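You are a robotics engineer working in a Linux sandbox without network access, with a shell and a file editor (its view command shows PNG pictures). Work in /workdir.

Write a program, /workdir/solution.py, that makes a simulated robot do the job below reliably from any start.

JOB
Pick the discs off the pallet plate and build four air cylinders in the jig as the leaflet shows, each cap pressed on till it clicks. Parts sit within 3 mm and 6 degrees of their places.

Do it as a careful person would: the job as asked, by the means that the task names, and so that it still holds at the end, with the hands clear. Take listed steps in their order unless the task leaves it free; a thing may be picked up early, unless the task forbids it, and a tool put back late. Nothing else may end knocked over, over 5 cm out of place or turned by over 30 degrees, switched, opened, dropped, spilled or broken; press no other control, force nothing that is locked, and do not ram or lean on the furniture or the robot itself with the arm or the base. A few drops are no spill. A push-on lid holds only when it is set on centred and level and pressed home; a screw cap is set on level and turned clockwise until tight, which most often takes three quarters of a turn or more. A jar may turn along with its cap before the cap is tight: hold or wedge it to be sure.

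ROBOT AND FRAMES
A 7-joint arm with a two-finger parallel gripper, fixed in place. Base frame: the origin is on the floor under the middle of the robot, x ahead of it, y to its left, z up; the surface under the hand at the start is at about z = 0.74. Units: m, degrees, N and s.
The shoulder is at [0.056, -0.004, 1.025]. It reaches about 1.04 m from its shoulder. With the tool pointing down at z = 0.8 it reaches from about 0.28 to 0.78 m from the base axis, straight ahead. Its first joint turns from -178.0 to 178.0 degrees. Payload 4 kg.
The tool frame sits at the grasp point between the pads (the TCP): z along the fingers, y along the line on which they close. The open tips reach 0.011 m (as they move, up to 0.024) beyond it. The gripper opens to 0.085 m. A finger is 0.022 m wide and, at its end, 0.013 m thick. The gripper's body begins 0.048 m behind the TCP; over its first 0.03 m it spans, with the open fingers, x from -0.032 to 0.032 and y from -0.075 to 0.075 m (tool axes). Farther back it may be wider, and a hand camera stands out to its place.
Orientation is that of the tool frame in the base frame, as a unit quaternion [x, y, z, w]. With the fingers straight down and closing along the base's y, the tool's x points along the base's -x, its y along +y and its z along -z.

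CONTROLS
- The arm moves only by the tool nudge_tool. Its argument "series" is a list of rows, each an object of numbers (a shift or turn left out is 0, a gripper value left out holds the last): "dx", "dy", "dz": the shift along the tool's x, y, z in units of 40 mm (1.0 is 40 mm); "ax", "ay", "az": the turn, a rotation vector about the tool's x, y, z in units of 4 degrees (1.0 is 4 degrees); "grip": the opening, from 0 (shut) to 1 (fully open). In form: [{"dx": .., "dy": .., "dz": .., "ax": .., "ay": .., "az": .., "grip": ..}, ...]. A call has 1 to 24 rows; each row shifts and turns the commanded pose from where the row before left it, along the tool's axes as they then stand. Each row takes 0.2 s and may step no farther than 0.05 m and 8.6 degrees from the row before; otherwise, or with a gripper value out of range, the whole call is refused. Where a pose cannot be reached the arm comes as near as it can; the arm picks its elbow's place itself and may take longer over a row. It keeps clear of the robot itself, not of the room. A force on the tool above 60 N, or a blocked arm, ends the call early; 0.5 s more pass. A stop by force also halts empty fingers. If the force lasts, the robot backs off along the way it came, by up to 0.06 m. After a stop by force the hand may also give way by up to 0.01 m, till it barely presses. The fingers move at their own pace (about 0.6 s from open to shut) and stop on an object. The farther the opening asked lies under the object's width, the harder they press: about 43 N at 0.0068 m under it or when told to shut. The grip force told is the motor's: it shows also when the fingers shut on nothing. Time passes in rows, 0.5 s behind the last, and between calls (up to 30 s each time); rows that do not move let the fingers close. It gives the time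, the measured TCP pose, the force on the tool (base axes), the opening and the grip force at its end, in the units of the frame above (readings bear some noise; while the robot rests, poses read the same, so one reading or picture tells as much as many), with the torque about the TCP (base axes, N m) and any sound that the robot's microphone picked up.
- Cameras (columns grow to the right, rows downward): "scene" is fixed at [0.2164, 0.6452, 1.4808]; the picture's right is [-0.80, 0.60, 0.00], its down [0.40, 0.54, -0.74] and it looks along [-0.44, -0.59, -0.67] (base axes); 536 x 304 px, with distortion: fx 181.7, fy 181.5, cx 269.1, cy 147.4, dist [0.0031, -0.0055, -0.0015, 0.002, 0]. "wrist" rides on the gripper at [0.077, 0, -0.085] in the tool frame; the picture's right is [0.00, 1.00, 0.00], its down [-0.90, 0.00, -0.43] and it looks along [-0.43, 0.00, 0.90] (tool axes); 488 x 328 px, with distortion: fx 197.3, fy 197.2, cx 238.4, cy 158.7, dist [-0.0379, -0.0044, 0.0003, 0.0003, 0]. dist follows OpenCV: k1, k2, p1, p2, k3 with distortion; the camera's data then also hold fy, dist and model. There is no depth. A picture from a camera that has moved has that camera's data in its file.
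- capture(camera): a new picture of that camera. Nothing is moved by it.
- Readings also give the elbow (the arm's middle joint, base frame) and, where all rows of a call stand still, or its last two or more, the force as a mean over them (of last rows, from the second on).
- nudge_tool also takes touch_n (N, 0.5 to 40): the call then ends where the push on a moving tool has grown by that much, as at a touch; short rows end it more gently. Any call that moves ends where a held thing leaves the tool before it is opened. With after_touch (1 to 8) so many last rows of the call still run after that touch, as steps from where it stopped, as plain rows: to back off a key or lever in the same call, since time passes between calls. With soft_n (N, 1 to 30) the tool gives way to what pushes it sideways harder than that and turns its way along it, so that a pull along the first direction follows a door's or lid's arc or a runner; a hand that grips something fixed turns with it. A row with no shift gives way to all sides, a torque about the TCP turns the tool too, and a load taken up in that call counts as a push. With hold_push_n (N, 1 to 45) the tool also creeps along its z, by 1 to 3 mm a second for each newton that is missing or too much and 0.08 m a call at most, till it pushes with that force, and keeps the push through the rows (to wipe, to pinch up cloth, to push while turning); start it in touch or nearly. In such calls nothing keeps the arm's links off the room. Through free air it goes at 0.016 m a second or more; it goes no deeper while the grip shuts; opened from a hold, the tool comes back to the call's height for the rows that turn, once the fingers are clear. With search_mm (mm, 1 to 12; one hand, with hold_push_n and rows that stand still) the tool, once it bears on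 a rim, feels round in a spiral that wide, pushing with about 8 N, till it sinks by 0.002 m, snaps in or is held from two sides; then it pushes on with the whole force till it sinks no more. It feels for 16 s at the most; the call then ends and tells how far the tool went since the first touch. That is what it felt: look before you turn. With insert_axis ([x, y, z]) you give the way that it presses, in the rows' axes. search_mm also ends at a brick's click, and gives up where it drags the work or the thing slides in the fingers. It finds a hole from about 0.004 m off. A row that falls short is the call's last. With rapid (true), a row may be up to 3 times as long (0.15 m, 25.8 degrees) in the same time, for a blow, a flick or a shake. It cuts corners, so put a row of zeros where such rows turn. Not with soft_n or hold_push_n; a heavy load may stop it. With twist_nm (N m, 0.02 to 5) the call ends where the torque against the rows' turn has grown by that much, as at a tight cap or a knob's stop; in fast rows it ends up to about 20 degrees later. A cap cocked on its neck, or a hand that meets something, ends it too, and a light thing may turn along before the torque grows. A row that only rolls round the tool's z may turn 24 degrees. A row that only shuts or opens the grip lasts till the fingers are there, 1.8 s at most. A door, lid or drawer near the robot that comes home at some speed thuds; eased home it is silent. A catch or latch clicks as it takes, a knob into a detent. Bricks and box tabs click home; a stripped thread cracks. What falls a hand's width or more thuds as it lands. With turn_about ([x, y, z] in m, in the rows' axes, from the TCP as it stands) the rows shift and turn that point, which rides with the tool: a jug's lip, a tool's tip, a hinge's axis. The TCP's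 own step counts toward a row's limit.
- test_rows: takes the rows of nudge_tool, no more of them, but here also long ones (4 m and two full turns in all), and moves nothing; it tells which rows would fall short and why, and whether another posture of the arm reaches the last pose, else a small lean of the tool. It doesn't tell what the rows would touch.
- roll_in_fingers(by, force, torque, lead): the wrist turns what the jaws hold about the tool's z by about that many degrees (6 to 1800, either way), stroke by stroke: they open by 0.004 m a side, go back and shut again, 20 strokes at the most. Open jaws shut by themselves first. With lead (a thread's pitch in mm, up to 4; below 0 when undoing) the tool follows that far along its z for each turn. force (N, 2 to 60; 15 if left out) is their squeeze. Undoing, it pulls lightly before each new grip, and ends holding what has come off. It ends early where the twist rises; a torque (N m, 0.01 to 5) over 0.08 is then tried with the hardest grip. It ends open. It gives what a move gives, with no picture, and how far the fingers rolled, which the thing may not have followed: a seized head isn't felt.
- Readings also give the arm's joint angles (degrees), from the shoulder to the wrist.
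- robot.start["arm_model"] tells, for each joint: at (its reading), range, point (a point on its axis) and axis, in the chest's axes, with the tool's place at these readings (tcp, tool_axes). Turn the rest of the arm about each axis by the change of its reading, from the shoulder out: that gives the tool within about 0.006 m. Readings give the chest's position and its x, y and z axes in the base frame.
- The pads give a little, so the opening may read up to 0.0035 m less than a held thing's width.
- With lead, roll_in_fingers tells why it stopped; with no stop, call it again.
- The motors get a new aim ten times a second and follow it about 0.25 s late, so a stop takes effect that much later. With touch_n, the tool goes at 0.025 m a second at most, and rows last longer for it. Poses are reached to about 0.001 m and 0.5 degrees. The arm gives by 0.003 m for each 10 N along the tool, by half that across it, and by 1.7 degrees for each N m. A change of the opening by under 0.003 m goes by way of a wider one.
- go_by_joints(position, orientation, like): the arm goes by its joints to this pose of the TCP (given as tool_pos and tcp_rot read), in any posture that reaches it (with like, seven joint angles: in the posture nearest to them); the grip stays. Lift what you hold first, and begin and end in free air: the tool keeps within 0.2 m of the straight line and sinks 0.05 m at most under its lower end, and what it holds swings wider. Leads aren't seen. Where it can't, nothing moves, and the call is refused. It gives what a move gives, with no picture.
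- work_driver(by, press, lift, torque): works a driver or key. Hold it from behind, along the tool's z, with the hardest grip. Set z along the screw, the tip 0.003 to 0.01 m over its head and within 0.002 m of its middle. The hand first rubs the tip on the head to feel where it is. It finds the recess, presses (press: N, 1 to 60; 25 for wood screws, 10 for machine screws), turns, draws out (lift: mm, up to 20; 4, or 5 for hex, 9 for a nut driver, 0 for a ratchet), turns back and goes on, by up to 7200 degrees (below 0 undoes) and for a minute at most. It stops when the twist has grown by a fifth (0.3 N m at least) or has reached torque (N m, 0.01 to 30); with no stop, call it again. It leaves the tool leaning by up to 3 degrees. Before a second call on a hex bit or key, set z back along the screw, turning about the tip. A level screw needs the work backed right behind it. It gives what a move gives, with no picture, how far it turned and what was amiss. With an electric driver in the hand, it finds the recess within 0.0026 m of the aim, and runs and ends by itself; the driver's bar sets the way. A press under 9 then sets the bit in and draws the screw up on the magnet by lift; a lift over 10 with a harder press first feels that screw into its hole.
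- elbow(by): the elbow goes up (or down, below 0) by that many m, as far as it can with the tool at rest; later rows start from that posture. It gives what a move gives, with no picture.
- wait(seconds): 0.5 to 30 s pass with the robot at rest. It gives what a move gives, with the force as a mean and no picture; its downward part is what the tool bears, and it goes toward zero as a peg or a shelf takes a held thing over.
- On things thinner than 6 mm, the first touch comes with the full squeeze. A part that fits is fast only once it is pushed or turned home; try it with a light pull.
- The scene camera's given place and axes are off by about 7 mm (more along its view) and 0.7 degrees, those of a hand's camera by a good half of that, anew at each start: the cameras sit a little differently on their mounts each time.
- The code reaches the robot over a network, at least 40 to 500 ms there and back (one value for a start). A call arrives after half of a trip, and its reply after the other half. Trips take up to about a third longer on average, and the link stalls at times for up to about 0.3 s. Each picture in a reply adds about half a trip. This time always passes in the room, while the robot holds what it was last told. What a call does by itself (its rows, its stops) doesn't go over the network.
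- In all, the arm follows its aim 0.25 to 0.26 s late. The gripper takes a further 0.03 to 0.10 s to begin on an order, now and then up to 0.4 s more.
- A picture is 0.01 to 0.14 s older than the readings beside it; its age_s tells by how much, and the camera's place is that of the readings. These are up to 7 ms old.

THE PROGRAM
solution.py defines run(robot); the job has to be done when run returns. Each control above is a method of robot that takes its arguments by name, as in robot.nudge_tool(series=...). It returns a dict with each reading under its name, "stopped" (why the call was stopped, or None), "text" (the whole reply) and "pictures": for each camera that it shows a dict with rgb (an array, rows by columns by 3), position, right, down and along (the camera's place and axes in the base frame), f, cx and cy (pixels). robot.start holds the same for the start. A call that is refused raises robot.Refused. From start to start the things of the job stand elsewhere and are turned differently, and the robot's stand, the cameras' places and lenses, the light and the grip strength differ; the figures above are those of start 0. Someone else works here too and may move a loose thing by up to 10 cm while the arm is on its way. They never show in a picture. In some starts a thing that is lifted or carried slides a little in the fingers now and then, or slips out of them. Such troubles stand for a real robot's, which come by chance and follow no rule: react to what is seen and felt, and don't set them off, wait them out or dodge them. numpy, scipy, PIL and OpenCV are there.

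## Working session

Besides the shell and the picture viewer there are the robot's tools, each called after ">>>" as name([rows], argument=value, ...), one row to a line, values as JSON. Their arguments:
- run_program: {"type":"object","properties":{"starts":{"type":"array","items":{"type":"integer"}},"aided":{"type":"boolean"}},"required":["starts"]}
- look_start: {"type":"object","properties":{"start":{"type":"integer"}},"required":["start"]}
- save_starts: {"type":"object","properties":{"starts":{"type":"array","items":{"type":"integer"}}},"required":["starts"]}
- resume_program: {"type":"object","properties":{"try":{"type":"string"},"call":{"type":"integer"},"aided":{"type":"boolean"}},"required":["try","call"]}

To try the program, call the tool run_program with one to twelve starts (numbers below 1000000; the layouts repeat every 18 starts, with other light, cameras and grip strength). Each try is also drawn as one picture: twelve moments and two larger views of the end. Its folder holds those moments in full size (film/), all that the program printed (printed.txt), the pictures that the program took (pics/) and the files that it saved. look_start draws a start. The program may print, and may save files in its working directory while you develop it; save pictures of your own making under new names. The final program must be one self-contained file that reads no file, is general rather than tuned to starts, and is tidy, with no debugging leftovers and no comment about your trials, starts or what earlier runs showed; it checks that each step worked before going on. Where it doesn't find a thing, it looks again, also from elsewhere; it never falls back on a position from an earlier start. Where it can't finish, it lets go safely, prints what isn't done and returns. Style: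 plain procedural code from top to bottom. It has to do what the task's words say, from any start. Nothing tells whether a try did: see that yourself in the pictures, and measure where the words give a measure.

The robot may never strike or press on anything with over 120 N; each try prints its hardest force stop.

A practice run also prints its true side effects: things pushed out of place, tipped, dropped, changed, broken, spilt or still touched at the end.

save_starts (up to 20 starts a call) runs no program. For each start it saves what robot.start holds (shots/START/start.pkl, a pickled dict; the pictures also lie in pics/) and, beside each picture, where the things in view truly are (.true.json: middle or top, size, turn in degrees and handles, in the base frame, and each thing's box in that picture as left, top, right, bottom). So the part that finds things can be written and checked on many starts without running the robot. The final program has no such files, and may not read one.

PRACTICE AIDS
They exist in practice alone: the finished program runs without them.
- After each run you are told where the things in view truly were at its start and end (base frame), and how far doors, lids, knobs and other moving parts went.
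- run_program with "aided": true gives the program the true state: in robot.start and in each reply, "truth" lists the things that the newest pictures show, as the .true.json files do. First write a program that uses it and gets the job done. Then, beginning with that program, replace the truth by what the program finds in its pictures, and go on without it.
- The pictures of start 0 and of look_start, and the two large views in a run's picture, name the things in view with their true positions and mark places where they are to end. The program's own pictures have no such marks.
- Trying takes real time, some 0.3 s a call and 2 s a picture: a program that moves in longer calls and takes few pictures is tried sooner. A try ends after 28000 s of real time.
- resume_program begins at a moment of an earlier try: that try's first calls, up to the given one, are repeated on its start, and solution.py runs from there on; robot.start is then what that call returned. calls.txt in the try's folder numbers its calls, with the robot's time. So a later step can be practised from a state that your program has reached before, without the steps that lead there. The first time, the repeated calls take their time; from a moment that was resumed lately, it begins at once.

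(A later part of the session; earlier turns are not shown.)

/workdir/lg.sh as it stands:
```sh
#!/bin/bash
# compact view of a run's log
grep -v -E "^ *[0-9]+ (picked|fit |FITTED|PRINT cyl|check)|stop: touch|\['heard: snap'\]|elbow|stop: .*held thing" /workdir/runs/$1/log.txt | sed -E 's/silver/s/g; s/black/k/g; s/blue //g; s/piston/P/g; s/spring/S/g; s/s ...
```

>>> run_program(starts=[26,24], aided=true)

```text
start 26: the program ran to its end; ended at 2292 s after 1170 calls; force stops 0; side effects: none; picture: runs/022_start26/film.png
truly, at the start (base frame, m): cylinder disc middle [0.659, 0.283, 0.798], turned -90.0 degrees; rod piston middle [0.927, -0.375, 0.755], turned -129.0 degrees; cylinder disc middle [0.721, 0.157, 0.797], turned -90.0 degrees; rod piston middle [0.629, -0.154, 0.755], turned 92.0 degrees; return spring middle [0.834, -0.358, 0.745], turned -10.0 degrees; cylinder disc middle [0.721, 0.283, 0.798], turned -90.0 degrees; rod piston middle [0.734, -0.143, 0.755], turned 7.0 degrees; return spring middle [0.569, -0.192, 0.745], turned -74.0 degrees; cylinder disc middle [0.659, 0.157, 0.798], turned -90.0 degrees; rod piston middle [0.494, -0.039, 0.755], turned -152.0 degrees; cylinder cap middle [0.772, -0.035, 0.744], turned 84.0 degrees; cylinder cap middle [0.729, -0.22, 0.752], turned 172.0 degrees; cylinder cap middle [0.787, 0.032, 0.747], turned 69.0 degrees; cylinder cap middle [0.612, -0.314, 0.752], turned 166.0 degrees; pallet plate middle [0.69, 0.22, 0.767], turned 0.0 degrees
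truly, at the end (base frame, m): cylinder disc middle [0.612, 0.009, 0.768], turned -135.0 degrees; rod piston middle [0.927, -0.375, 0.755], turned -129.0 degrees; return spring middle [0.765, 0.038, 0.745], turned 154.0 degrees; cylinder disc middle [0.612, -0.068, 0.767], turned -83.0 degrees; rod piston middle [0.629, -0.154, 0.755], turned 92.0 degrees; return spring middle [0.834, -0.358, 0.745], turned -10.0 degrees; cylinder disc middle [0.605, 0.313, 0.752], turned -56.0 degrees; rod piston middle [0.734, -0.143, 0.755], turned 7.0 degrees; return spring middle [0.569, -0.192, 0.745], turned -74.0 degrees; cylinder disc middle [0.687, -0.068, 0.768], turned -93.0 degrees; rod piston middle [0.494, -0.039, 0.755], turned -152.0 degrees; return spring middle [0.865, -0.255, 0.745], turned 137.0 degrees; cylinder cap middle [0.772, -0.035, 0.744], turned 84.0 degrees; cylinder cap middle [0.729, -0.22, 0.752], turned 172.0 degrees; cylinder cap middle [0.787, 0.032, 0.747], turned 69.0 degrees; cylinder cap middle [0.612, -0.314, 0.752], turned 166.0 degrees
Stopped: a step could not be finished.
Not done on cylinder 1: piston, spring, cap, pressing the cap.
Not done on cylinder 2: piston, spring, cap, pressing the cap.
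Not done on cylinder 3: disc, piston, spring, cap, pressing the cap.
Not done on cylinder 4: piston, spring, cap, pressing the cap.

start 24: the program ran to its end; ended at 2030 s after 1022 calls; force stops 0; side effects: none; picture: runs/022_start24/film.png
truly, at the start (base frame, m): cylinder disc middle [0.559, 0.333, 0.798], turned -90.0 degrees; rod piston middle [0.631, -0.253, 0.763], turned -169.0 degrees; return spring middle [0.546, -0.29, 0.753], turned 127.0 degrees; cylinder disc middle [0.621, 0.207, 0.797], turned -90.0 degrees; rod piston middle [0.703, -0.075, 0.755], turned -83.0 degrees; return spring middle [0.451, -0.356, 0.745], turned 161.0 degrees; cylinder disc middle [0.621, 0.333, 0.798], turned -90.0 degrees; rod piston middle [0.457, -0.416, 0.755], turned 121.0 degrees; cylinder disc middle [0.559, 0.207, 0.798], turned -90.0 degrees; rod piston middle [0.511, -0.143, 0.763], turned 90.0 degrees; return spring middle [0.584, -0.383, 0.745], turned -47.0 degrees; cylinder cap middle [0.645, -0.016, 0.749], turned -171.0 degrees; cylinder cap middle [0.535, 0.116, 0.754], turned 74.0 degrees; cylinder cap middle [0.455, -0.208, 0.744], turned -66.0 degrees; cylinder cap middle [0.671, -0.384, 0.744], turned 104.0 degrees; pallet plate middle [0.59, 0.27, 0.767], turned 0.0 degrees
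truly, at the end (base frame, m): cylinder disc middle [0.588, -0.019, 0.771], turned -121.0 degrees; rod piston middle [0.631, -0.253, 0.763], turned -169.0 degrees; cylinder disc middle [0.46, 0.18, 0.751], turned -74.0 degrees; rod piston middle [0.703, -0.075, 0.755], turned -83.0 degrees; cylinder disc middle [0.587, 0.057, 0.768], turned -89.0 degrees; rod piston middle [0.457, -0.416, 0.755], turned 121.0 degrees; return spring middle [0.739, -0.208, 0.745], turned 46.0 degrees; cylinder disc middle [0.512, 0.059, 0.768], turned -99.0 degrees; rod piston middle [0.511, -0.143, 0.763], turned 90.0 degrees; cylinder cap middle [0.645, -0.016, 0.749], turned -171.0 degrees; cylinder cap middle [0.535, 0.116, 0.754], turned 74.0 degrees; cylinder cap middle [0.455, -0.208, 0.744], turned -66.0 degrees; cylinder cap middle [0.671, -0.384, 0.744], turned 104.0 degrees; pallet plate middle [0.59, 0.269, 0.767], turned 0.0 degrees; leaflet middle [0.842, 0.105, 0.873], turned -88.0 degrees
Stopped: a step could not be finished.
Not done on cylinder 1: piston, spring, cap, pressing the cap.
Not done on cylinder 2: short disc, piston, spring, cap, pressing the cap.
Not done on cylinder 3: piston, spring, cap, pressing the cap.
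Not done on cylinder 4: piston, spring, cap, pressing the cap.
```

```bash
cd /workdir; ./lg.sh 022_start26 230 | head -42; echo; ./lg.sh 022_start24 230 | head -50
```

```text
  25 calibrate True [1.3,1.3,-3.4,-6.1,-5.3,-1.3] [649.5,-30] -0.19 [35.    0.09]
  64 find 17v red D [9,313,59] L0.70 | red D [9,187,59] L0.60 | k D [71,188,57] L0.51 | s D [71,312,59] L0.27 | cap [80,-190,12] L0.46 | cap [123,-5,4] L0.46 | cap [-38,-284,12] L0.46 | cap [138,62,7] T10 L0.45 | k P [-155,-10,16]
  73 find 2v red D [10,313,59] L0.54
  73 grasp red D [10,313,59] L0.54 err[0.2,-0,0.5] -> cost 0.8 d1 bite 11.0 yaw 150
  94 find 2v k D [71,187,57] L0.45
  94 grasp k D [71,187,57] L0.45 err[-0.3,-0.3,0] -> cost 1.3 d1 bite 11.0 yaw 52
 115 find 2v s D [72,313,59] L0.27
 115 grasp s D [72,313,59] L0.27 err[0.5,0.3,0.5] -> cost 4.1 d0 bite 9.4 yaw 59 lean 20
 128 set down s D [-89,311,12] L0.27
 139 find 3v 
 148 find 3v red D [9,187,59] L0.60 | s D [9,310,59] L0.19 | s P [-84,310,21] T35 L0.23/0.62 | s S [-78,331,8] T79 L0.21/0.68
 155 find 2v 
 165 find 3v red D [9,187,59] L0.60 | s D [-88,308,13] L0.38/0.48
 178 find 3v 
 187 find 3v red D [9,187,59] L0.60 | s D [-45,343,13] L0.32/0.51
 198 find 3v 
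 209 find 3v s P [-42,344,27] T19 L0.23/0.62
 210 SEARCH BENCH
 258 find 15v s P [410,-546,21] T48 L0.23/0.38 | s D [2,324,62] L0.20 | cap [80,-190,12] L0.50 | cap [123,-5,4] L0.50 | cap [141,60,8] T167 L0.44 | cap [-38,-284,12] L0.43 | red D [9,191,65] T10 L0.75 | k P [-155,-10,16] L0.52/0.8
 271 find 3v 
 271    tests 1di* 0.53/1.01 r 2sh* 0.53/0.99 b 3di 0.01/0.01 s 4di -0.01/-0.01 s
 278 find 2v s S [-54,331,9] T31 L0.40/0.78 | s P [-44,346,85] T10 L0.39/0.59
 287 find 3v s D [-44,342,14] T4 L0.36/0.50
 299 find 3v 
 309 find 3v s P [-42,344,27] T18 L0.21/0.66
 310 SEARCH BENCH
 358 find 15v s P [410,-546,21] T48 L0.23/0.38 | red D [11,186,59] L0.58 | cap [138,62,7] T10 L0.50 | cap [-38,-284,12] L0.46 | cap [123,-6,4] L0.46 | cap [80,-190,12] L0.44 | s D [-45,343,13] L0.48/0.51 | k P [-156,-9,16] L0.52/0
 370 find 3v s P [85,-87,12] T102 L0.21/0.55
 370    tests 1di* 0.54/1.01 r 2sh* 0.53/1.00 b 3di 0.01/0.01 s 4di -0.01/-0.01 s
 384 find 3v 
 394 find 3v s P [-42,344,27] T18 L0.23/0.58
 395 SEARCH BENCH
 444 find 14v s P [410,-546,21] T48 L0.23/0.38 | red D [9,187,59] L0.57 | cap [124,-5,4] L0.51 | cap [138,62,7] T10 L0.50 | cap [-38,-284,12] L0.47 | cap [79,-190,12] L0.44 | s D [-44,343,13] L0.41/0.46 | k P [-155,-10,16] L0.50/0
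 454 find 3v 
 454    tests 1di* 0.55/1.02 r 2sh* 0.53/1.00 b 3di 0.01/0.02 s 4di -0.02/-0.02 s
 469 find 3v 
 479 find 3v s P [-41,343,21] T33 L0.22/0.61
 480 SEARCH BENCH
 529 find 15v s P [410,-546,21] T48 L0.23/0.38 | s P [417,317,21] T47 L0.35/0.37 | s P [414,357,21] T46 L0.22/0.47 | red D [9,188,59] L0.62 | cap [-38,-284,12] L0.48 | cap [123,-6,4] L0.45 | cap [79,-190,12] L0.44 | cap [138,62,7]
 541 find 3v s D [-36,74,20] T88 L0.39/0.50
 541    tests 1di* 0.55/1.02 r 2sh* 0.53/1.00 b 3di 0.01/0.02 s 4di -0.01/-0.01 s
 549 find 2v red D [10,187,59] L0.54

  25 calibrate True [0.2,1.2,-1.4,-4.8,3.6,-1.8] [549.8,19.7] -0.67 [32.    0.09]
  60 find 17v red D [9,186,59] L0.64 | red D [9,314,59] L0.57 | k D [71,186,57] L0.57 | s D [71,314,59] L0.34 | cap [95,-36,9] T22 L0.48 | cap [-95,-227,4] L0.46 | cap [121,-404,4] L0.46 | cap [-14,96,14] T45 L0.36 | k P [81,-273,
  67 find 2v red D [10,187,59] L0.51
  67 grasp red D [10,187,59] L0.51 err[0.4,0.1,0.5] -> cost 0.0 d1 bite 11.0 yaw 135
  87 find 2v k D [72,188,57] L0.41
  87 grasp k D [72,188,57] L0.41 err[0.8,0.4,0] -> cost 0.0 d1 bite 11.0 yaw -29
  94 DROP k D [-37,-38,93]
  95 TROUBLE c2,D: LEFT (inject [512.5,-18.4,833] 32.8 [11,35,19,103,-15,44,-14]
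 108 find 3v cap [95,-36,9] T22 L0.48 | cap [-14,96,14] T45 L0.36 | k P [-39,-162,24] T1 L0.43/0.57
 119 find 3v cap [95,-36,9] T22 L0.48 | s D [-19,12,42] T43 L0.28/0.81
 119    tests 1di* 0.34/0.82 r 2sh 0.02/0.05 s 3di 0.03/0.03 s 4di -0.01/-0.01 s
 120 SEARCH BENCH
 166 find 15v red D [9,314,59] L0.59 | s D [70,313,59] L0.26 | cap [-95,-228,4] L0.46 | cap [121,-404,4] L0.46 | cap [-15,96,13] T39 L0.43 | cap [97,-36,13] T152 L0.39 | s S [-3,-309,14] L0.51/0.85 | k P [81,-273,24] L0.50/0.87 | 
 176 find 3v s P [-47,88,31] L0.21/0.30 | s D [-17,11,45] T50 L0.26/0.81
 176    tests 1di* 0.35/0.82 r 2sh 0.01/0.04 s 3di 0.01/0.02 s 4di 0.00/0.02 s
 177 SEARCH BENCH
 222 find 15v red D [8,313,59] L0.58 | s D [70,312,59] L0.27 | cap [-95,-228,4] L0.48 | cap [121,-404,4] L0.47 | cap [95,-37,10] T24 L0.46 | cap [-15,96,13] T41 L0.42 | s S [-4,-309,14] L0.58/0.82 | k P [81,-273,24] L0.49/0.88 | k
 232 find 3v s P [10,87,43] T29 L0.22/0.41 | s D [-17,11,45] T50 L0.26/0.82
 232    tests 1di* 0.33/0.80 r 2sh -0.00/0.01 s 3di 0.01/0.02 s 4di -0.03/-0.02 s
 233 SEARCH BENCH
 280 find 15v red D [10,313,59] L0.54 | s D [71,313,59] L0.27 | cap [-95,-227,4] L0.47 | cap [121,-404,4] L0.45 | cap [95,-37,9] T21 L0.45 | cap [-16,96,13] T40 L0.44 | k P [81,-272,24] L0.51/0.88 | s S [-3,-309,14] L0.46/0.79 | k
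 290 find 3v s D [-19,12,41] T42 L0.35/0.81
 290    tests 1di* 0.34/0.82 r 2sh 0.01/0.02 s 3di 0.02/0.02 s 4di 0.00/0.01 s
 291 SEARCH BENCH
 338 find 15v red D [8,313,59] L0.64 | s D [71,313,59] L0.27 | cap [-95,-227,4] L0.46 | cap [121,-404,4] L0.46 | cap [95,-36,9] T23 L0.45 | cap [-15,97,14] T44 L0.39 | k P [81,-272,24] L0.52/0.89 | k P [-38,-163,24] L0.44/0.78 | s
 349 find 3v s P [4,93,21] T39 L0.20/0.41 | s D [-19,12,41] T42 L0.36/0.80
 349    tests 1di* 0.36/0.84 r 2sh 0.02/0.03 s 3di 0.01/0.02 s 4di -0.01/-0.00 s
 361 find 3v s P [4,93,21] T39 L0.20/0.41 | s D [-19,12,41] T42 L0.36/0.80
 361    tests 1di* 0.35/0.83 r 2sh 0.00/0.01 s 3di 0.01/0.01 s 4di -0.02/-0.02 s
 361 grasp s D [-19,12,41] T42 L0.36/0.80 err[-0.1,1.3,-2] T44 -> cost 4.1 d0 bite 11.0 yaw -64 lean -2
 373 set down s D [-89,159,12] L0.36/0.80
 386 find 3v 
 395 find 3v cap [-16,96,13] T42 L0.39 | k D [-90,160,11] L0.41/0.48
 402 find 2v s D [71,312,59] L0.25
 402 grasp s D [71,312,59] L0.25 err[0.2,-1.2,0.5] -> cost 0.5 d1 bite 11.0 yaw 14
 420 find 2v red D [9,314,59] L0.51
 420 grasp red D [9,314,59] L0.51 err[0.2,0.5,0.5] -> cost 0.0 d1 bite 11.0 yaw 135
 441 find 3v 
 441    tests 1di* 0.51/0.98 r 2sh 0.02/0.11 s 3di* 0.27/0.65 s 4di 0.48/0.97 r 4ot 0.53/4.15 [-0,0,0.001]
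 453 find 3v 
 453    tests 1di* 0.54/1.01 r 2sh -0.00/0.01 s 3di* 0.26/0.64 s 4di* 0.48/0.96 r
 464 find 3v 
 475 find 3v cap [-16,96,13] T41 L0.40 | k D [-90,160,11] L0.41/0.49
 485 find 3v k P [-86,164,21] T51 L0.20/0.66
 494 find 3v cap [-16,96,14] T42 L0.43 | s D [-90,162,13] L0.32/0.49
 495 SEARCH BENCH
 547 find 15v cap [95,-36,9] T21 L0.49 | cap [121,-404,4] L0.46 | cap [-95,-227,4] L0.45 | cap [-16,96,13] T41 L0.43 | k P [81,-273,24] L0.52/0.90 | s S [-4,-309,14] L0.52/0.86 | k P [-39,-162,24] L0.47/0.76 | s S [190,-229,6] L0.
 557 find 3v 
 557    tests 1di* 0.53/0.99 r 2sh 0.03/0.09 s 3di* 0.28/0.65 s 4di* 0.46/0.95 r
 558 SEARCH BENCH
```

```bash
cd /workdir && wc -l dev/p*.py dev/dbg.py && cat dev/p1.py dev/p2.py
```

```text
  177 dev/p1.py
  211 dev/p2.py
  177 dev/p3.py
  181 dev/p4.py
  185 dev/p5.py
  223 dev/p6.py
  241 dev/p7.py
  120 dev/dbg.py
 1515 total
"""Build four air cylinders in the jig: discs, then pistons, then springs, then caps."""
from contextlib import suppress

import cv2
import numpy as np
from scipy.optimize import least_squares
from scipy.spatial.transform import Rotation

TABLE = 0.74
UP = np.array([0.0, 0.0, 1.0])
SHOULDER = np.array([0.06, 0.0, 1.025])
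UPPER_ARM, FOREARM, HAND = 0.421, 0.314, 0.31
FULL_OPENING = 0.085
HOME = np.array([0.48, -0.05, 1.05])
HOME_JOINTS = [0, 15, 0, 85, 0, 80, -90]

arm = {}
world = {}
rng = np.random.default_rng(0)


class Trouble(Exception):
    """A step went otherwise than planned."""


# ---------------------------------------------------------------- geometry

def unit(v):
    return v / np.maximum(np.linalg.norm(v, axis=-1, keepdims=True), 1e-12)


def dot(a, b):
    return np.einsum('...i,...i->...', a, b)


def wrap(degrees):
    return (degrees + 180) % 360 - 180


def angle_between(a, b):
    return np.degrees(np.arccos(np.clip(dot(a, b), -1, 1)))


def grid(*values):
    """All combinations of the values, one per row."""
    return np.stack(np.meshgrid(*values, indexing='ij'), -1).reshape(-1, len(values)).astype(float)


def placed(points, poses):
    """Points of a fixture in the base frame, for poses (x, y, yaw)."""
    x, y, yaw = np.asarray(poses, float).T[..., None]
    u, v, z = np.asarray(points, float).T
    c, s = np.cos(np.radians(yaw)), np.sin(np.radians(yaw))
    return np.stack([x + c * u - s * v, y + s * u + c * v, z + 0 * x], -1)


def tool_rotation(yaw, lean=0.0):
    """Fingers down and closing level, the camera toward yaw; a positive lean lifts the camera."""
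    yaw, lean = np.radians(np.broadcast_arrays(yaw, lean))
    x = np.stack([np.cos(yaw) * np.cos(lean), np.sin(yaw) * np.cos(lean), np.sin(lean)], -1)
    y = np.stack([np.sin(yaw), -np.cos(yaw), 0 * yaw], -1)
    return np.stack([x, y, np.cross(x, y)], -1)


def tip_depth(opening):
    """How far the fingertips reach beyond the TCP."""
    return np.sqrt(0.057 ** 2 - (opening / 2 - 0.006) ** 2) - 0.0327


def strain(pos, rot):
    """How awkward a pose is for the arm: 0 when easy, 1 and more when out of its range."""
    along = rot[..., 2]
    wrist = pos - HAND * along - SHOULDER
    span = np.linalg.norm(wrist, axis=-1)
    outward = unit(wrist * [1, 1, 0])
    corner = (span ** 2 + FOREARM ** 2 - UPPER_ARM ** 2) / (2 * span * FOREARM)
    slope = np.arcsin(wrist[..., 2] / span) - np.arccos(np.clip(corner, -1, 1))
    forearm = outward * np.cos(slope)[..., None] + UP * np.sin(slope)[..., None]
    hinge = np.cross(UP, outward)
    droop = 90 - angle_between(along, np.cross(hinge, forearm))
    bend, roll = angle_between(forearm, along), angle_between(hinge, -rot[..., 1])
    return np.max([0 * span, (span - 0.64) / 0.08, (0.30 - span) / 0.052, (bend - 95) / 15,
                   (roll - 115) / 45, (30 - droop) / 25], 0)


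def path(pos0, rot0, pos1, rot1, step=0.04):
    """Poses along a straight line; the tool turns the way round that the last joint allows."""
    flip = Rotation.from_rotvec([np.pi, 0, 0])
    ends = []
    for pos, rot in ((pos0, rot0), (pos1, rot1)):
        swing = unit(np.cross(-UP, rot[:, 2])) * angle_between(-UP, rot[:, 2])
        side = Rotation.from_rotvec(-swing, degrees=True).apply(rot[:, 0])
        bearing = np.degrees(np.arctan2(pos[1], pos[0] - SHOULDER[0]))
        yaw = bearing + wrap(np.degrees(np.arctan2(side[1], side[0])) - bearing)
        ends.append(np.r_[pos, swing, yaw])
    change = ends[1] - ends[0]
    turn = np.linalg.norm(change[3:6]) + abs(change[6])
    count = int(np.ceil(max(np.linalg.norm(change[:3]) / step, turn / 8.2, 1)))
    poses = np.linspace(ends[0], ends[1], count + 1)
    rots = (Rotation.from_rotvec(poses[:, 3:6], degrees=True)
            * Rotation.from_rotvec(poses[:, 6:] * UP, degrees=True) * flip)
    return poses[:, :3], rots.as_matrix()


# ---------------------------------------------------------------- arm and gripper

def note(reply):
    arm['pos'] = np.array(reply['tool_pos'], float)
    arm['rot'] = Rotation.from_quat(reply['tcp_rot']).as_matrix()
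    arm['opening'] = reply['grip_width']
    arm['joints'] = np.array(reply['joint angles'])
    arm['clicks'] += sum(line.startswith('heard') and 'snap' in line for line in reply['text'].split('\n'))
    return reply


def act(robot, control, **arguments):
    try:
        return note(getattr(robot, control)(**arguments))
    except robot.Refused as refusal:
        raise Trouble(str(refusal)) from refusal


def move(robot, pos, rot=None, step=0.04, touch=None):
    """Go straight to a pose; with touch (N), stop at a contact and return whether there was one."""
    start, pos = arm['aim'], np.array(pos, float)
    rot = arm['aim_rot'] if rot is None else rot
    points, rots = path(start, arm['aim_rot'], pos, rot, step)
    shifts = np.einsum('nji,nj->ni', rots[:-1], np.diff(points, axis=0)) / 0.04
    turns = Rotation.from_matrix(rots[:-1].transpose(0, 2, 1) @ rots[1:]).as_rotvec(degrees=True) / 4
    rows = [dict(zip(('dx', 'dy', 'dz', 'ax', 'ay', 'az'), row)) for row in np.c_[shifts, turns].tolist()]
    options = {'touch_n': touch} if touch else {}
    for first in range(0, len(rows), 24):
        stopped = act(robot, 'nudge_tool', series=rows[first:first + 24], **options)['stopped']
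        if stopped:
            break
    if stopped and touch and 'as much as was asked' in stopped:
        way = unit(pos - start)
        arm['aim'], arm['aim_rot'] = start + way * dot(arm['pos'] - start, way), rot
        return True
    if stopped or np.linalg.norm(arm['pos'] - pos) > 0.008 or np.abs(arm['rot'] - rot).max() > 0.06:
        arm['aim'], arm['aim_rot'] = arm['pos'], arm['rot']
        raise Trouble(stopped or 'the arm fell short of its aim')
    arm['aim'], arm['aim_rot'] = pos + 0.15 * np.clip(arm['pos'] - pos, -0.002, 0.002), rot
    return False


def grip(robot, opening):
    act(robot, 'nudge_tool', series=[{'grip': float(np.clip(opening / FULL_OPENING, 0, 1))}])


def go_home(robot):
    """Go by the joints to a high pose with the elbow up, which also fixes the commanded pose."""
    rot = tool_rotation(-90)
    act(robot, 'go_by_joints', position=HOME.tolist(), orientation=Rotation.from_matrix(rot).as_quat().tolist(),
        like=HOME_JOINTS)
    arm['aim'], arm['aim_rot'] = HOME, rot


# ---------------------------------------------------------------- hand camera

def camera_axes(picture):
    return Rotation.from_matrix(np.column_stack([picture[k] for k in ('right', 'down', 'along')])).as_matrix()


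def set_up_camera(start):
    """Take the camera's nominal mount from the start's readings."""
    picture = start['pictures']['wrist']
    axes = camera_axes(picture)
    arm['mount_pos'] = axes.T @ (picture['position'] - arm['pos'])
    arm['mount_rot'] = arm['rot'].T @ axes
    arm['mount_error'] = np.zeros(6)


def capture(robot):
    act(robot, 'wait', seconds=0.5)
    picture = robot.capture(camera='wrist')['pictures']['wrist']
    return {**make_view(picture, arm['pos'], arm['opening']), 'stand': (arm['aim'], arm['aim_rot'])}


MAT_COLOUR = np.array([-0.23, 0.0, -0.16], np.float32)


def ramp(value, low, high):
    return np.clip((value - low) / (high - low), 0, 1)


def colour_cast(tone):
    """How far the green mat's colour in a picture is from its plain colour."""
    red, green, blue = tone.transpose(2, 0, 1)
    mat = (2 * green - red - blue > 0.24) & (np.abs(red - blue) < 0.3) & (green > 4.2)
    return np.median((tone - green[..., None])[mat], 0) - MAT_COLOUR if mat.sum() > 2000 else 0


def make_view(picture, pos, opening):
    """A picture with its camera's data, its colour classes and the part that the fingers leave free."""
    axes = camera_axes(picture)
    tone = np.log(cv2.GaussianBlur(picture['rgb'].astype(np.float32), (0, 0), 0.6) + 12)
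    if 'cast' not in arm:
        arm['cast'] = colour_cast(tone)
    tone -= arm['cast']
    view = {'axes': axes, 'pos': pos + axes @ arm['mount_pos'], 'tone': tone, 'rgb': picture['rgb'],
            'source': (picture, pos, opening), 'lens': np.r_[[picture[k] for k in ('f', 'fy', 'cx', 'cy')], picture['dist']].tolist()}
    red, green, blue = tone.transpose(2, 0, 1)
    view['green'] = ramp(green - red, 0.1, 0.17) * ramp(green - blue, 0.03, 0.1)
    view['cream'] = ramp(green - blue, 0.06, 0.11) * ramp(np.abs(green - red), 0.15, 0.08) * ramp(green, 4.5, 4.9)
    if 'tray' in world:
        view['cream'] *= covered(view, [placed(slab(*TRAY, 0.01), world['tray'])])
    view['pale'] = ramp(green - red, 0.17, 0.1) * ramp(red, 4.5, 4.9)
    view['yellow'] = ramp(np.minimum(red, green) - blue, 0.35, 0.7)
    view['blue'] = ramp(blue - red, 0.15, 0.45)
    view['red'] = ramp(red - green, 0.2, 0.5)
    view['black'] = ramp(tone.max(2), 4.6, 4.2)
    view['shade'] = np.exp(tone) / 255
    slopes = [cv2.Sobel(view['shade'], -1, *order, scale=1 / 8) for order in ((1, 0), (0, 1))]
    view['edge'] = np.tanh(np.sqrt(np.square(slopes).sum((0, 3))) / 0.08)
    view['grey'] = 1 - np.max([view[name] for name in ('green', 'cream', 'blue', 'red')], 0)
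    corners = np.sqrt(np.abs(cv2.cornerMinEigenVal(green.copy(), 5)))
    view['odd'] = np.maximum(view['grey'] * ramp(picture['rgb'].max(2), 252, 240), ramp(corners, 0.02, 0.06)).astype(np.float32)
    if 'tray' in world:
        labels = covered(view, [placed(slab(*label, TRAY[4]), world['tray']) for label in TRAY_LABELS]) > 0
        plain = green[view['cream'] > 0.5]
        dark = np.log(255 * cv2.GaussianBlur(view['shade'][..., 1], (0, 0), 1.5)) - (np.median(plain) if len(plain) else 5.5)
        view['odd'][labels] = ramp(dark, -0.25, -0.55)[labels]
    view['plain'] = np.zeros_like(red)
    free = np.ones(red.shape, np.uint8)
    for block in hand_blocks(opening)[:4] + [[(-0.02, 0.02), (-0.075, 0.075), (-0.08, -0.048)]]:
        corners = project(view, pos + grid(*block) @ arm['mount_rot'] @ axes.T)
        cv2.fillConvexPoly(free, cv2.convexHull(np.clip(corners, -3000, 3000).astype(np.int32)), 0)
    view['free'] = cv2.erode(free, np.ones((9, 9)), borderValue=0).astype(np.float32)
    return view


def hand_blocks(opening):
    """The hand as boxes in tool axes: two pads, two links, body, camera and wrist."""
    side, tip = opening / 2, tip_depth(opening)
    blocks = [[(-0.011, 0.011), (sign * side, sign * (side + 0.013)), (tip - 0.04, tip)] for sign in (-1, 1)]
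    blocks += [[(-0.019, 0.019), (sign * (side + 0.002), sign * (side + 0.028)), (-0.06, tip - 0.04)]
               for sign in (-1, 1)]
    return blocks + [[(-0.035, 0.035), (-0.075, 0.075), (-0.08, -0.052)],
                     [(0.03, 0.1), (-0.05, 0.05), (-0.13, -0.075)],
                     [(-0.048, 0.048), (-0.048, 0.048), (-0.35, -0.08)]]


def eye(view):
    """The camera's place and axes, with the error of its mount taken out."""
    error = arm['mount_error']
    return view['pos'] + view['axes'] @ error[:3], view['axes'] @ Rotation.from_rotvec(error[3:]).as_matrix()


def project(view, points):
    pos, axes = eye(view)
    fx, fy, cx, cy, k1, k2, p1, p2, k3 = view['lens']
    local = (points - pos.astype(points.dtype)) @ axes.astype(points.dtype)
    depth = np.maximum(local[..., 2], 1e-4)
    x, y = local[..., 0] / depth, local[..., 1] / depth
    r = np.minimum(x * x + y * y, 3.0)
    gain = 1 + r * (k1 + r * (k2 + r * k3))
    return np.stack([fx * (x * gain + 2 * p1 * x * y + p2 * (r + 2 * x * x)) + cx,
                     fy * (y * gain + 2 * p2 * x * y + p1 * (r + 2 * y * y)) + cy], -1)


def sample(image, pixels):
    """The image's values at a table of pixel places; 0 outside of it."""
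    return cv2.remap(image, np.clip(pixels, -9, 9999).astype(np.float32), None, cv2.INTER_LINEAR)


def covered(view, solids):
    """The part of a view that convex solids, given by their points, cover."""
    mask = np.zeros(view['tone'].shape[:2], np.float32)
    size = np.array(mask.shape[::-1])
    for points in solids:
        pixels = project(view, points)
        pixels = pixels[(np.abs(pixels - size / 2) < 0.7 * size).all(1)]
        if len(pixels) > 2:
            cv2.fillConvexPoly(mask, cv2.convexHull(np.rint(pixels).astype(np.int32)), 1)
    return cv2.dilate(mask, np.ones((3, 3)))


def level_grid(centre, half, cell):
    """A level square of points."""
    steps = np.arange(-round(half / cell), round(half / cell) + 1) * cell
    return centre + grid(steps, steps, [0]).reshape(len(steps), len(steps), 3)


def evolve(score, seeds, spread, rounds=14, size=200):
    """Improve the best seeds by ever smaller random changes; gives the best one and its score."""
    seeds = np.array(seeds, float)
    values = np.concatenate([score(seeds[k:k + 1000]) for k in range(0, len(seeds), 1000)])
    for k in range(rounds):
        best = np.argsort(-values)[:size // 8]
        base, plus, minus = seeds[best[rng.integers(len(best), size=(3, size))]]
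        trials = base + 0.5 * (plus - minus) + rng.normal(size=base.shape) * spread * 0.75 ** k
        seeds, values = np.vstack([seeds[best], trials]), np.r_[values[best], score(trials)]
    return seeds[values.argmax()], values.max()


# ---------------------------------------------------------------- fixtures

def outline(x0, x1, y0, y1, z, offsets):
    """Points round a level rectangle, so far outside of its edges."""
    along = np.linspace(0.12, 0.88, 5)
    return np.vstack([np.vstack([grid([x0 - d, x1 + d], y0 + (y1 - y0) * along, [z]),
                                 grid(x0 + (x1 - x0) * along, [y0 - d, y1 + d], [z])]) for d in offsets])


def find_fixture(views, marks, region):
    """The pose (x, y, yaw) at which the marks (points, colour, wanted or not) fit best, and how well."""
    def score(poses):
        total = 0
        for points, colour, sign in marks:
            votes, seen = 0, 0
            for view in views:
                pixels = project(view, placed(points, poses))
                free = sample(view['free'], pixels)
                votes, seen = votes + free * (2 * sample(view[colour], pixels) - 1), seen + free
            total = total + sign * (votes / (seen + 0.2)).mean(1)
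        return total / len(marks)
    return evolve(score, rng.uniform(*region, (int(np.clip(np.prod(np.ptp(region, axis=0)[:2]) * 15000, 500, 8000)), 3)), [0.01, 0.01, 4], 16)


def track_mark(view, reference, point):
    """The pixel at which a view shows what the reference shows at a point of the jig, or None."""
    cell, reach = 0.00025, 12
    patches = []
    for source, half in ((view, 0.005 + reach * cell), (reference, 0.005)):
        pixels = project(source, level_grid(point, half, cell))
        if sample(source['free'], pixels).mean() < 0.9:
            return None
        red, _, blue = sample(source['tone'], pixels).transpose(2, 0, 1)
        patches.append(red - blue if point[2] < JIG_TOP - 0.003 else red.copy())
    match = cv2.matchTemplate(*patches, cv2.TM_CCOEFF_NORMED)
    peak = np.array(np.unravel_index(match.argmax(), match.shape))
    if match.max() < 0.65 or np.abs(peak - reach).max() == reach:
        return None
    lines = match[peak[0] - 1:peak[0] + 2, peak[1]], match[peak[0], peak[1] - 1:peak[1] + 2]
    fine = [(c - a) / (4 * b - 2 * a - 2 * c) for a, b, c in lines]
    return project(view, point + np.r_[peak + fine - reach, 0] * cell)


def adjust_mount(sightings, marks):
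    """Fit the camera's mount and the marks' places to sightings (view, mark's number, pixel)."""
    def misfit(x):
        arm['mount_error'], points = x[:6], x[6:].reshape(-1, 3)
        return np.concatenate([project(view, points[k]) - pixel for view, k, pixel in sightings]
                              + [x[:3] / 0.02, x[3:6] / 0.03, (points - JIG_MARKS)[:, 2] / 0.002])

    fit = least_squares(misfit, np.r_[arm['mount_error'], marks.ravel()], loss='soft_l1', f_scale=0.3, x_scale='jac')
    arm['mount_error'] = fit.x[:6]
    return fit.x[6:].reshape(-1, 3), np.median(np.abs(fit.fun[:2 * len(sightings)]))


def calibrate(views):
    """Find the error of the camera's mount at which all views agree on the jig; tells whether they do."""
    for reach in (0.02, 0.008):
        near = world['jig'] + np.outer([-1, 1], [reach, reach, 3])
        poses = [find_fixture([view], JIG_LOOK, near)[0] for view in views]
        sightings = [(view, k, pixel) for view, pose in zip(views, poses)
                     for k, pixel in enumerate(project(view, placed(JIG_MARKS, pose)))]
        marks, _ = adjust_mount(sightings, placed(JIG_MARKS, world['jig']))
        world['jig'] = find_fixture(views, JIG_LOOK, near)[0]
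    for _ in range(2):
        sightings = []
        for k, mark in enumerate(marks):
            tracks = [[(view, k, track_mark(view, reference, mark)) for view in views] for reference in views]
            sightings += max(([s for s in track if s[2] is not None] for track in tracks), key=len)
        if len(sightings) < 3 * len(marks):
            return False
        marks, misfit = adjust_mount(sightings, marks)
    arm['dbg'] = marks, len(sightings), misfit
    return misfit < 0.25


JIG_TOP, POCKET_RADIUS = 0.762, 0.022
POCKETS = np.array([(-0.038, 0.038, JIG_TOP), (-0.038, -0.038, JIG_TOP), (0.038, 0.038, JIG_TOP), (0.038, -0.038, JIG_TOP)])
JIG_MARKS = np.vstack([POCKETS + [-0.028, 0.027, 0], grid([-0.085], [-0.0595, 0.0595], [0.7565])])
STRIPE = (-0.09, -0.08, -0.0595, 0.0595, 0.7565)
JIG_BASE = (-0.0905, 0.08, -0.0875, 0.0875, 0.756)
RING = np.array([(np.cos(a), np.sin(a), 0) for a in np.radians(np.arange(0, 360, 15))])
JIG_LOOK = [(outline(*STRIPE, [-0.0007, -0.0015, -0.004]), 'yellow', 1), (outline(*STRIPE, [0.0007, 0.0015, 0.004]), 'yellow', -1),
            (outline(*JIG_BASE, [-0.005, -0.02, -0.04]), 'green', -1), (outline(*JIG_BASE, [0.012, 0.03]), 'green', 1),
            (np.vstack([pocket + POCKET_RADIUS * RING for pocket in POCKETS]), 'edge', 1)]
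TRAY = (-0.1, 0.1, -0.11, 0.11, 0.748)
TRAY_LOOK = [(outline(*TRAY, [-0.001, -0.003, -0.008, -0.03, -0.06]), 'cream', 1),
             (outline(*TRAY, [-0.001, -0.002]), 'green', -1), (outline(*TRAY, [0.001, 0.002, 0.008, 0.025]), 'green', 1)]
PALLET = (-0.0575, 0.0575, -0.0925, 0.0925, 0.789)
PALLET_LOOK = [(outline(*PALLET, [-0.002, -0.008, -0.03]), 'green', -1), (outline(*PALLET, [0.002, 0.008, 0.03]), 'green', 1),
               (outline(*PALLET, [-0.005]), 'cream', -1),
               (np.vstack([(-0.031, y, 0.805) + 0.012 * RING[::2] for y in (-0.063, 0.063)]), 'red', 1)]
```

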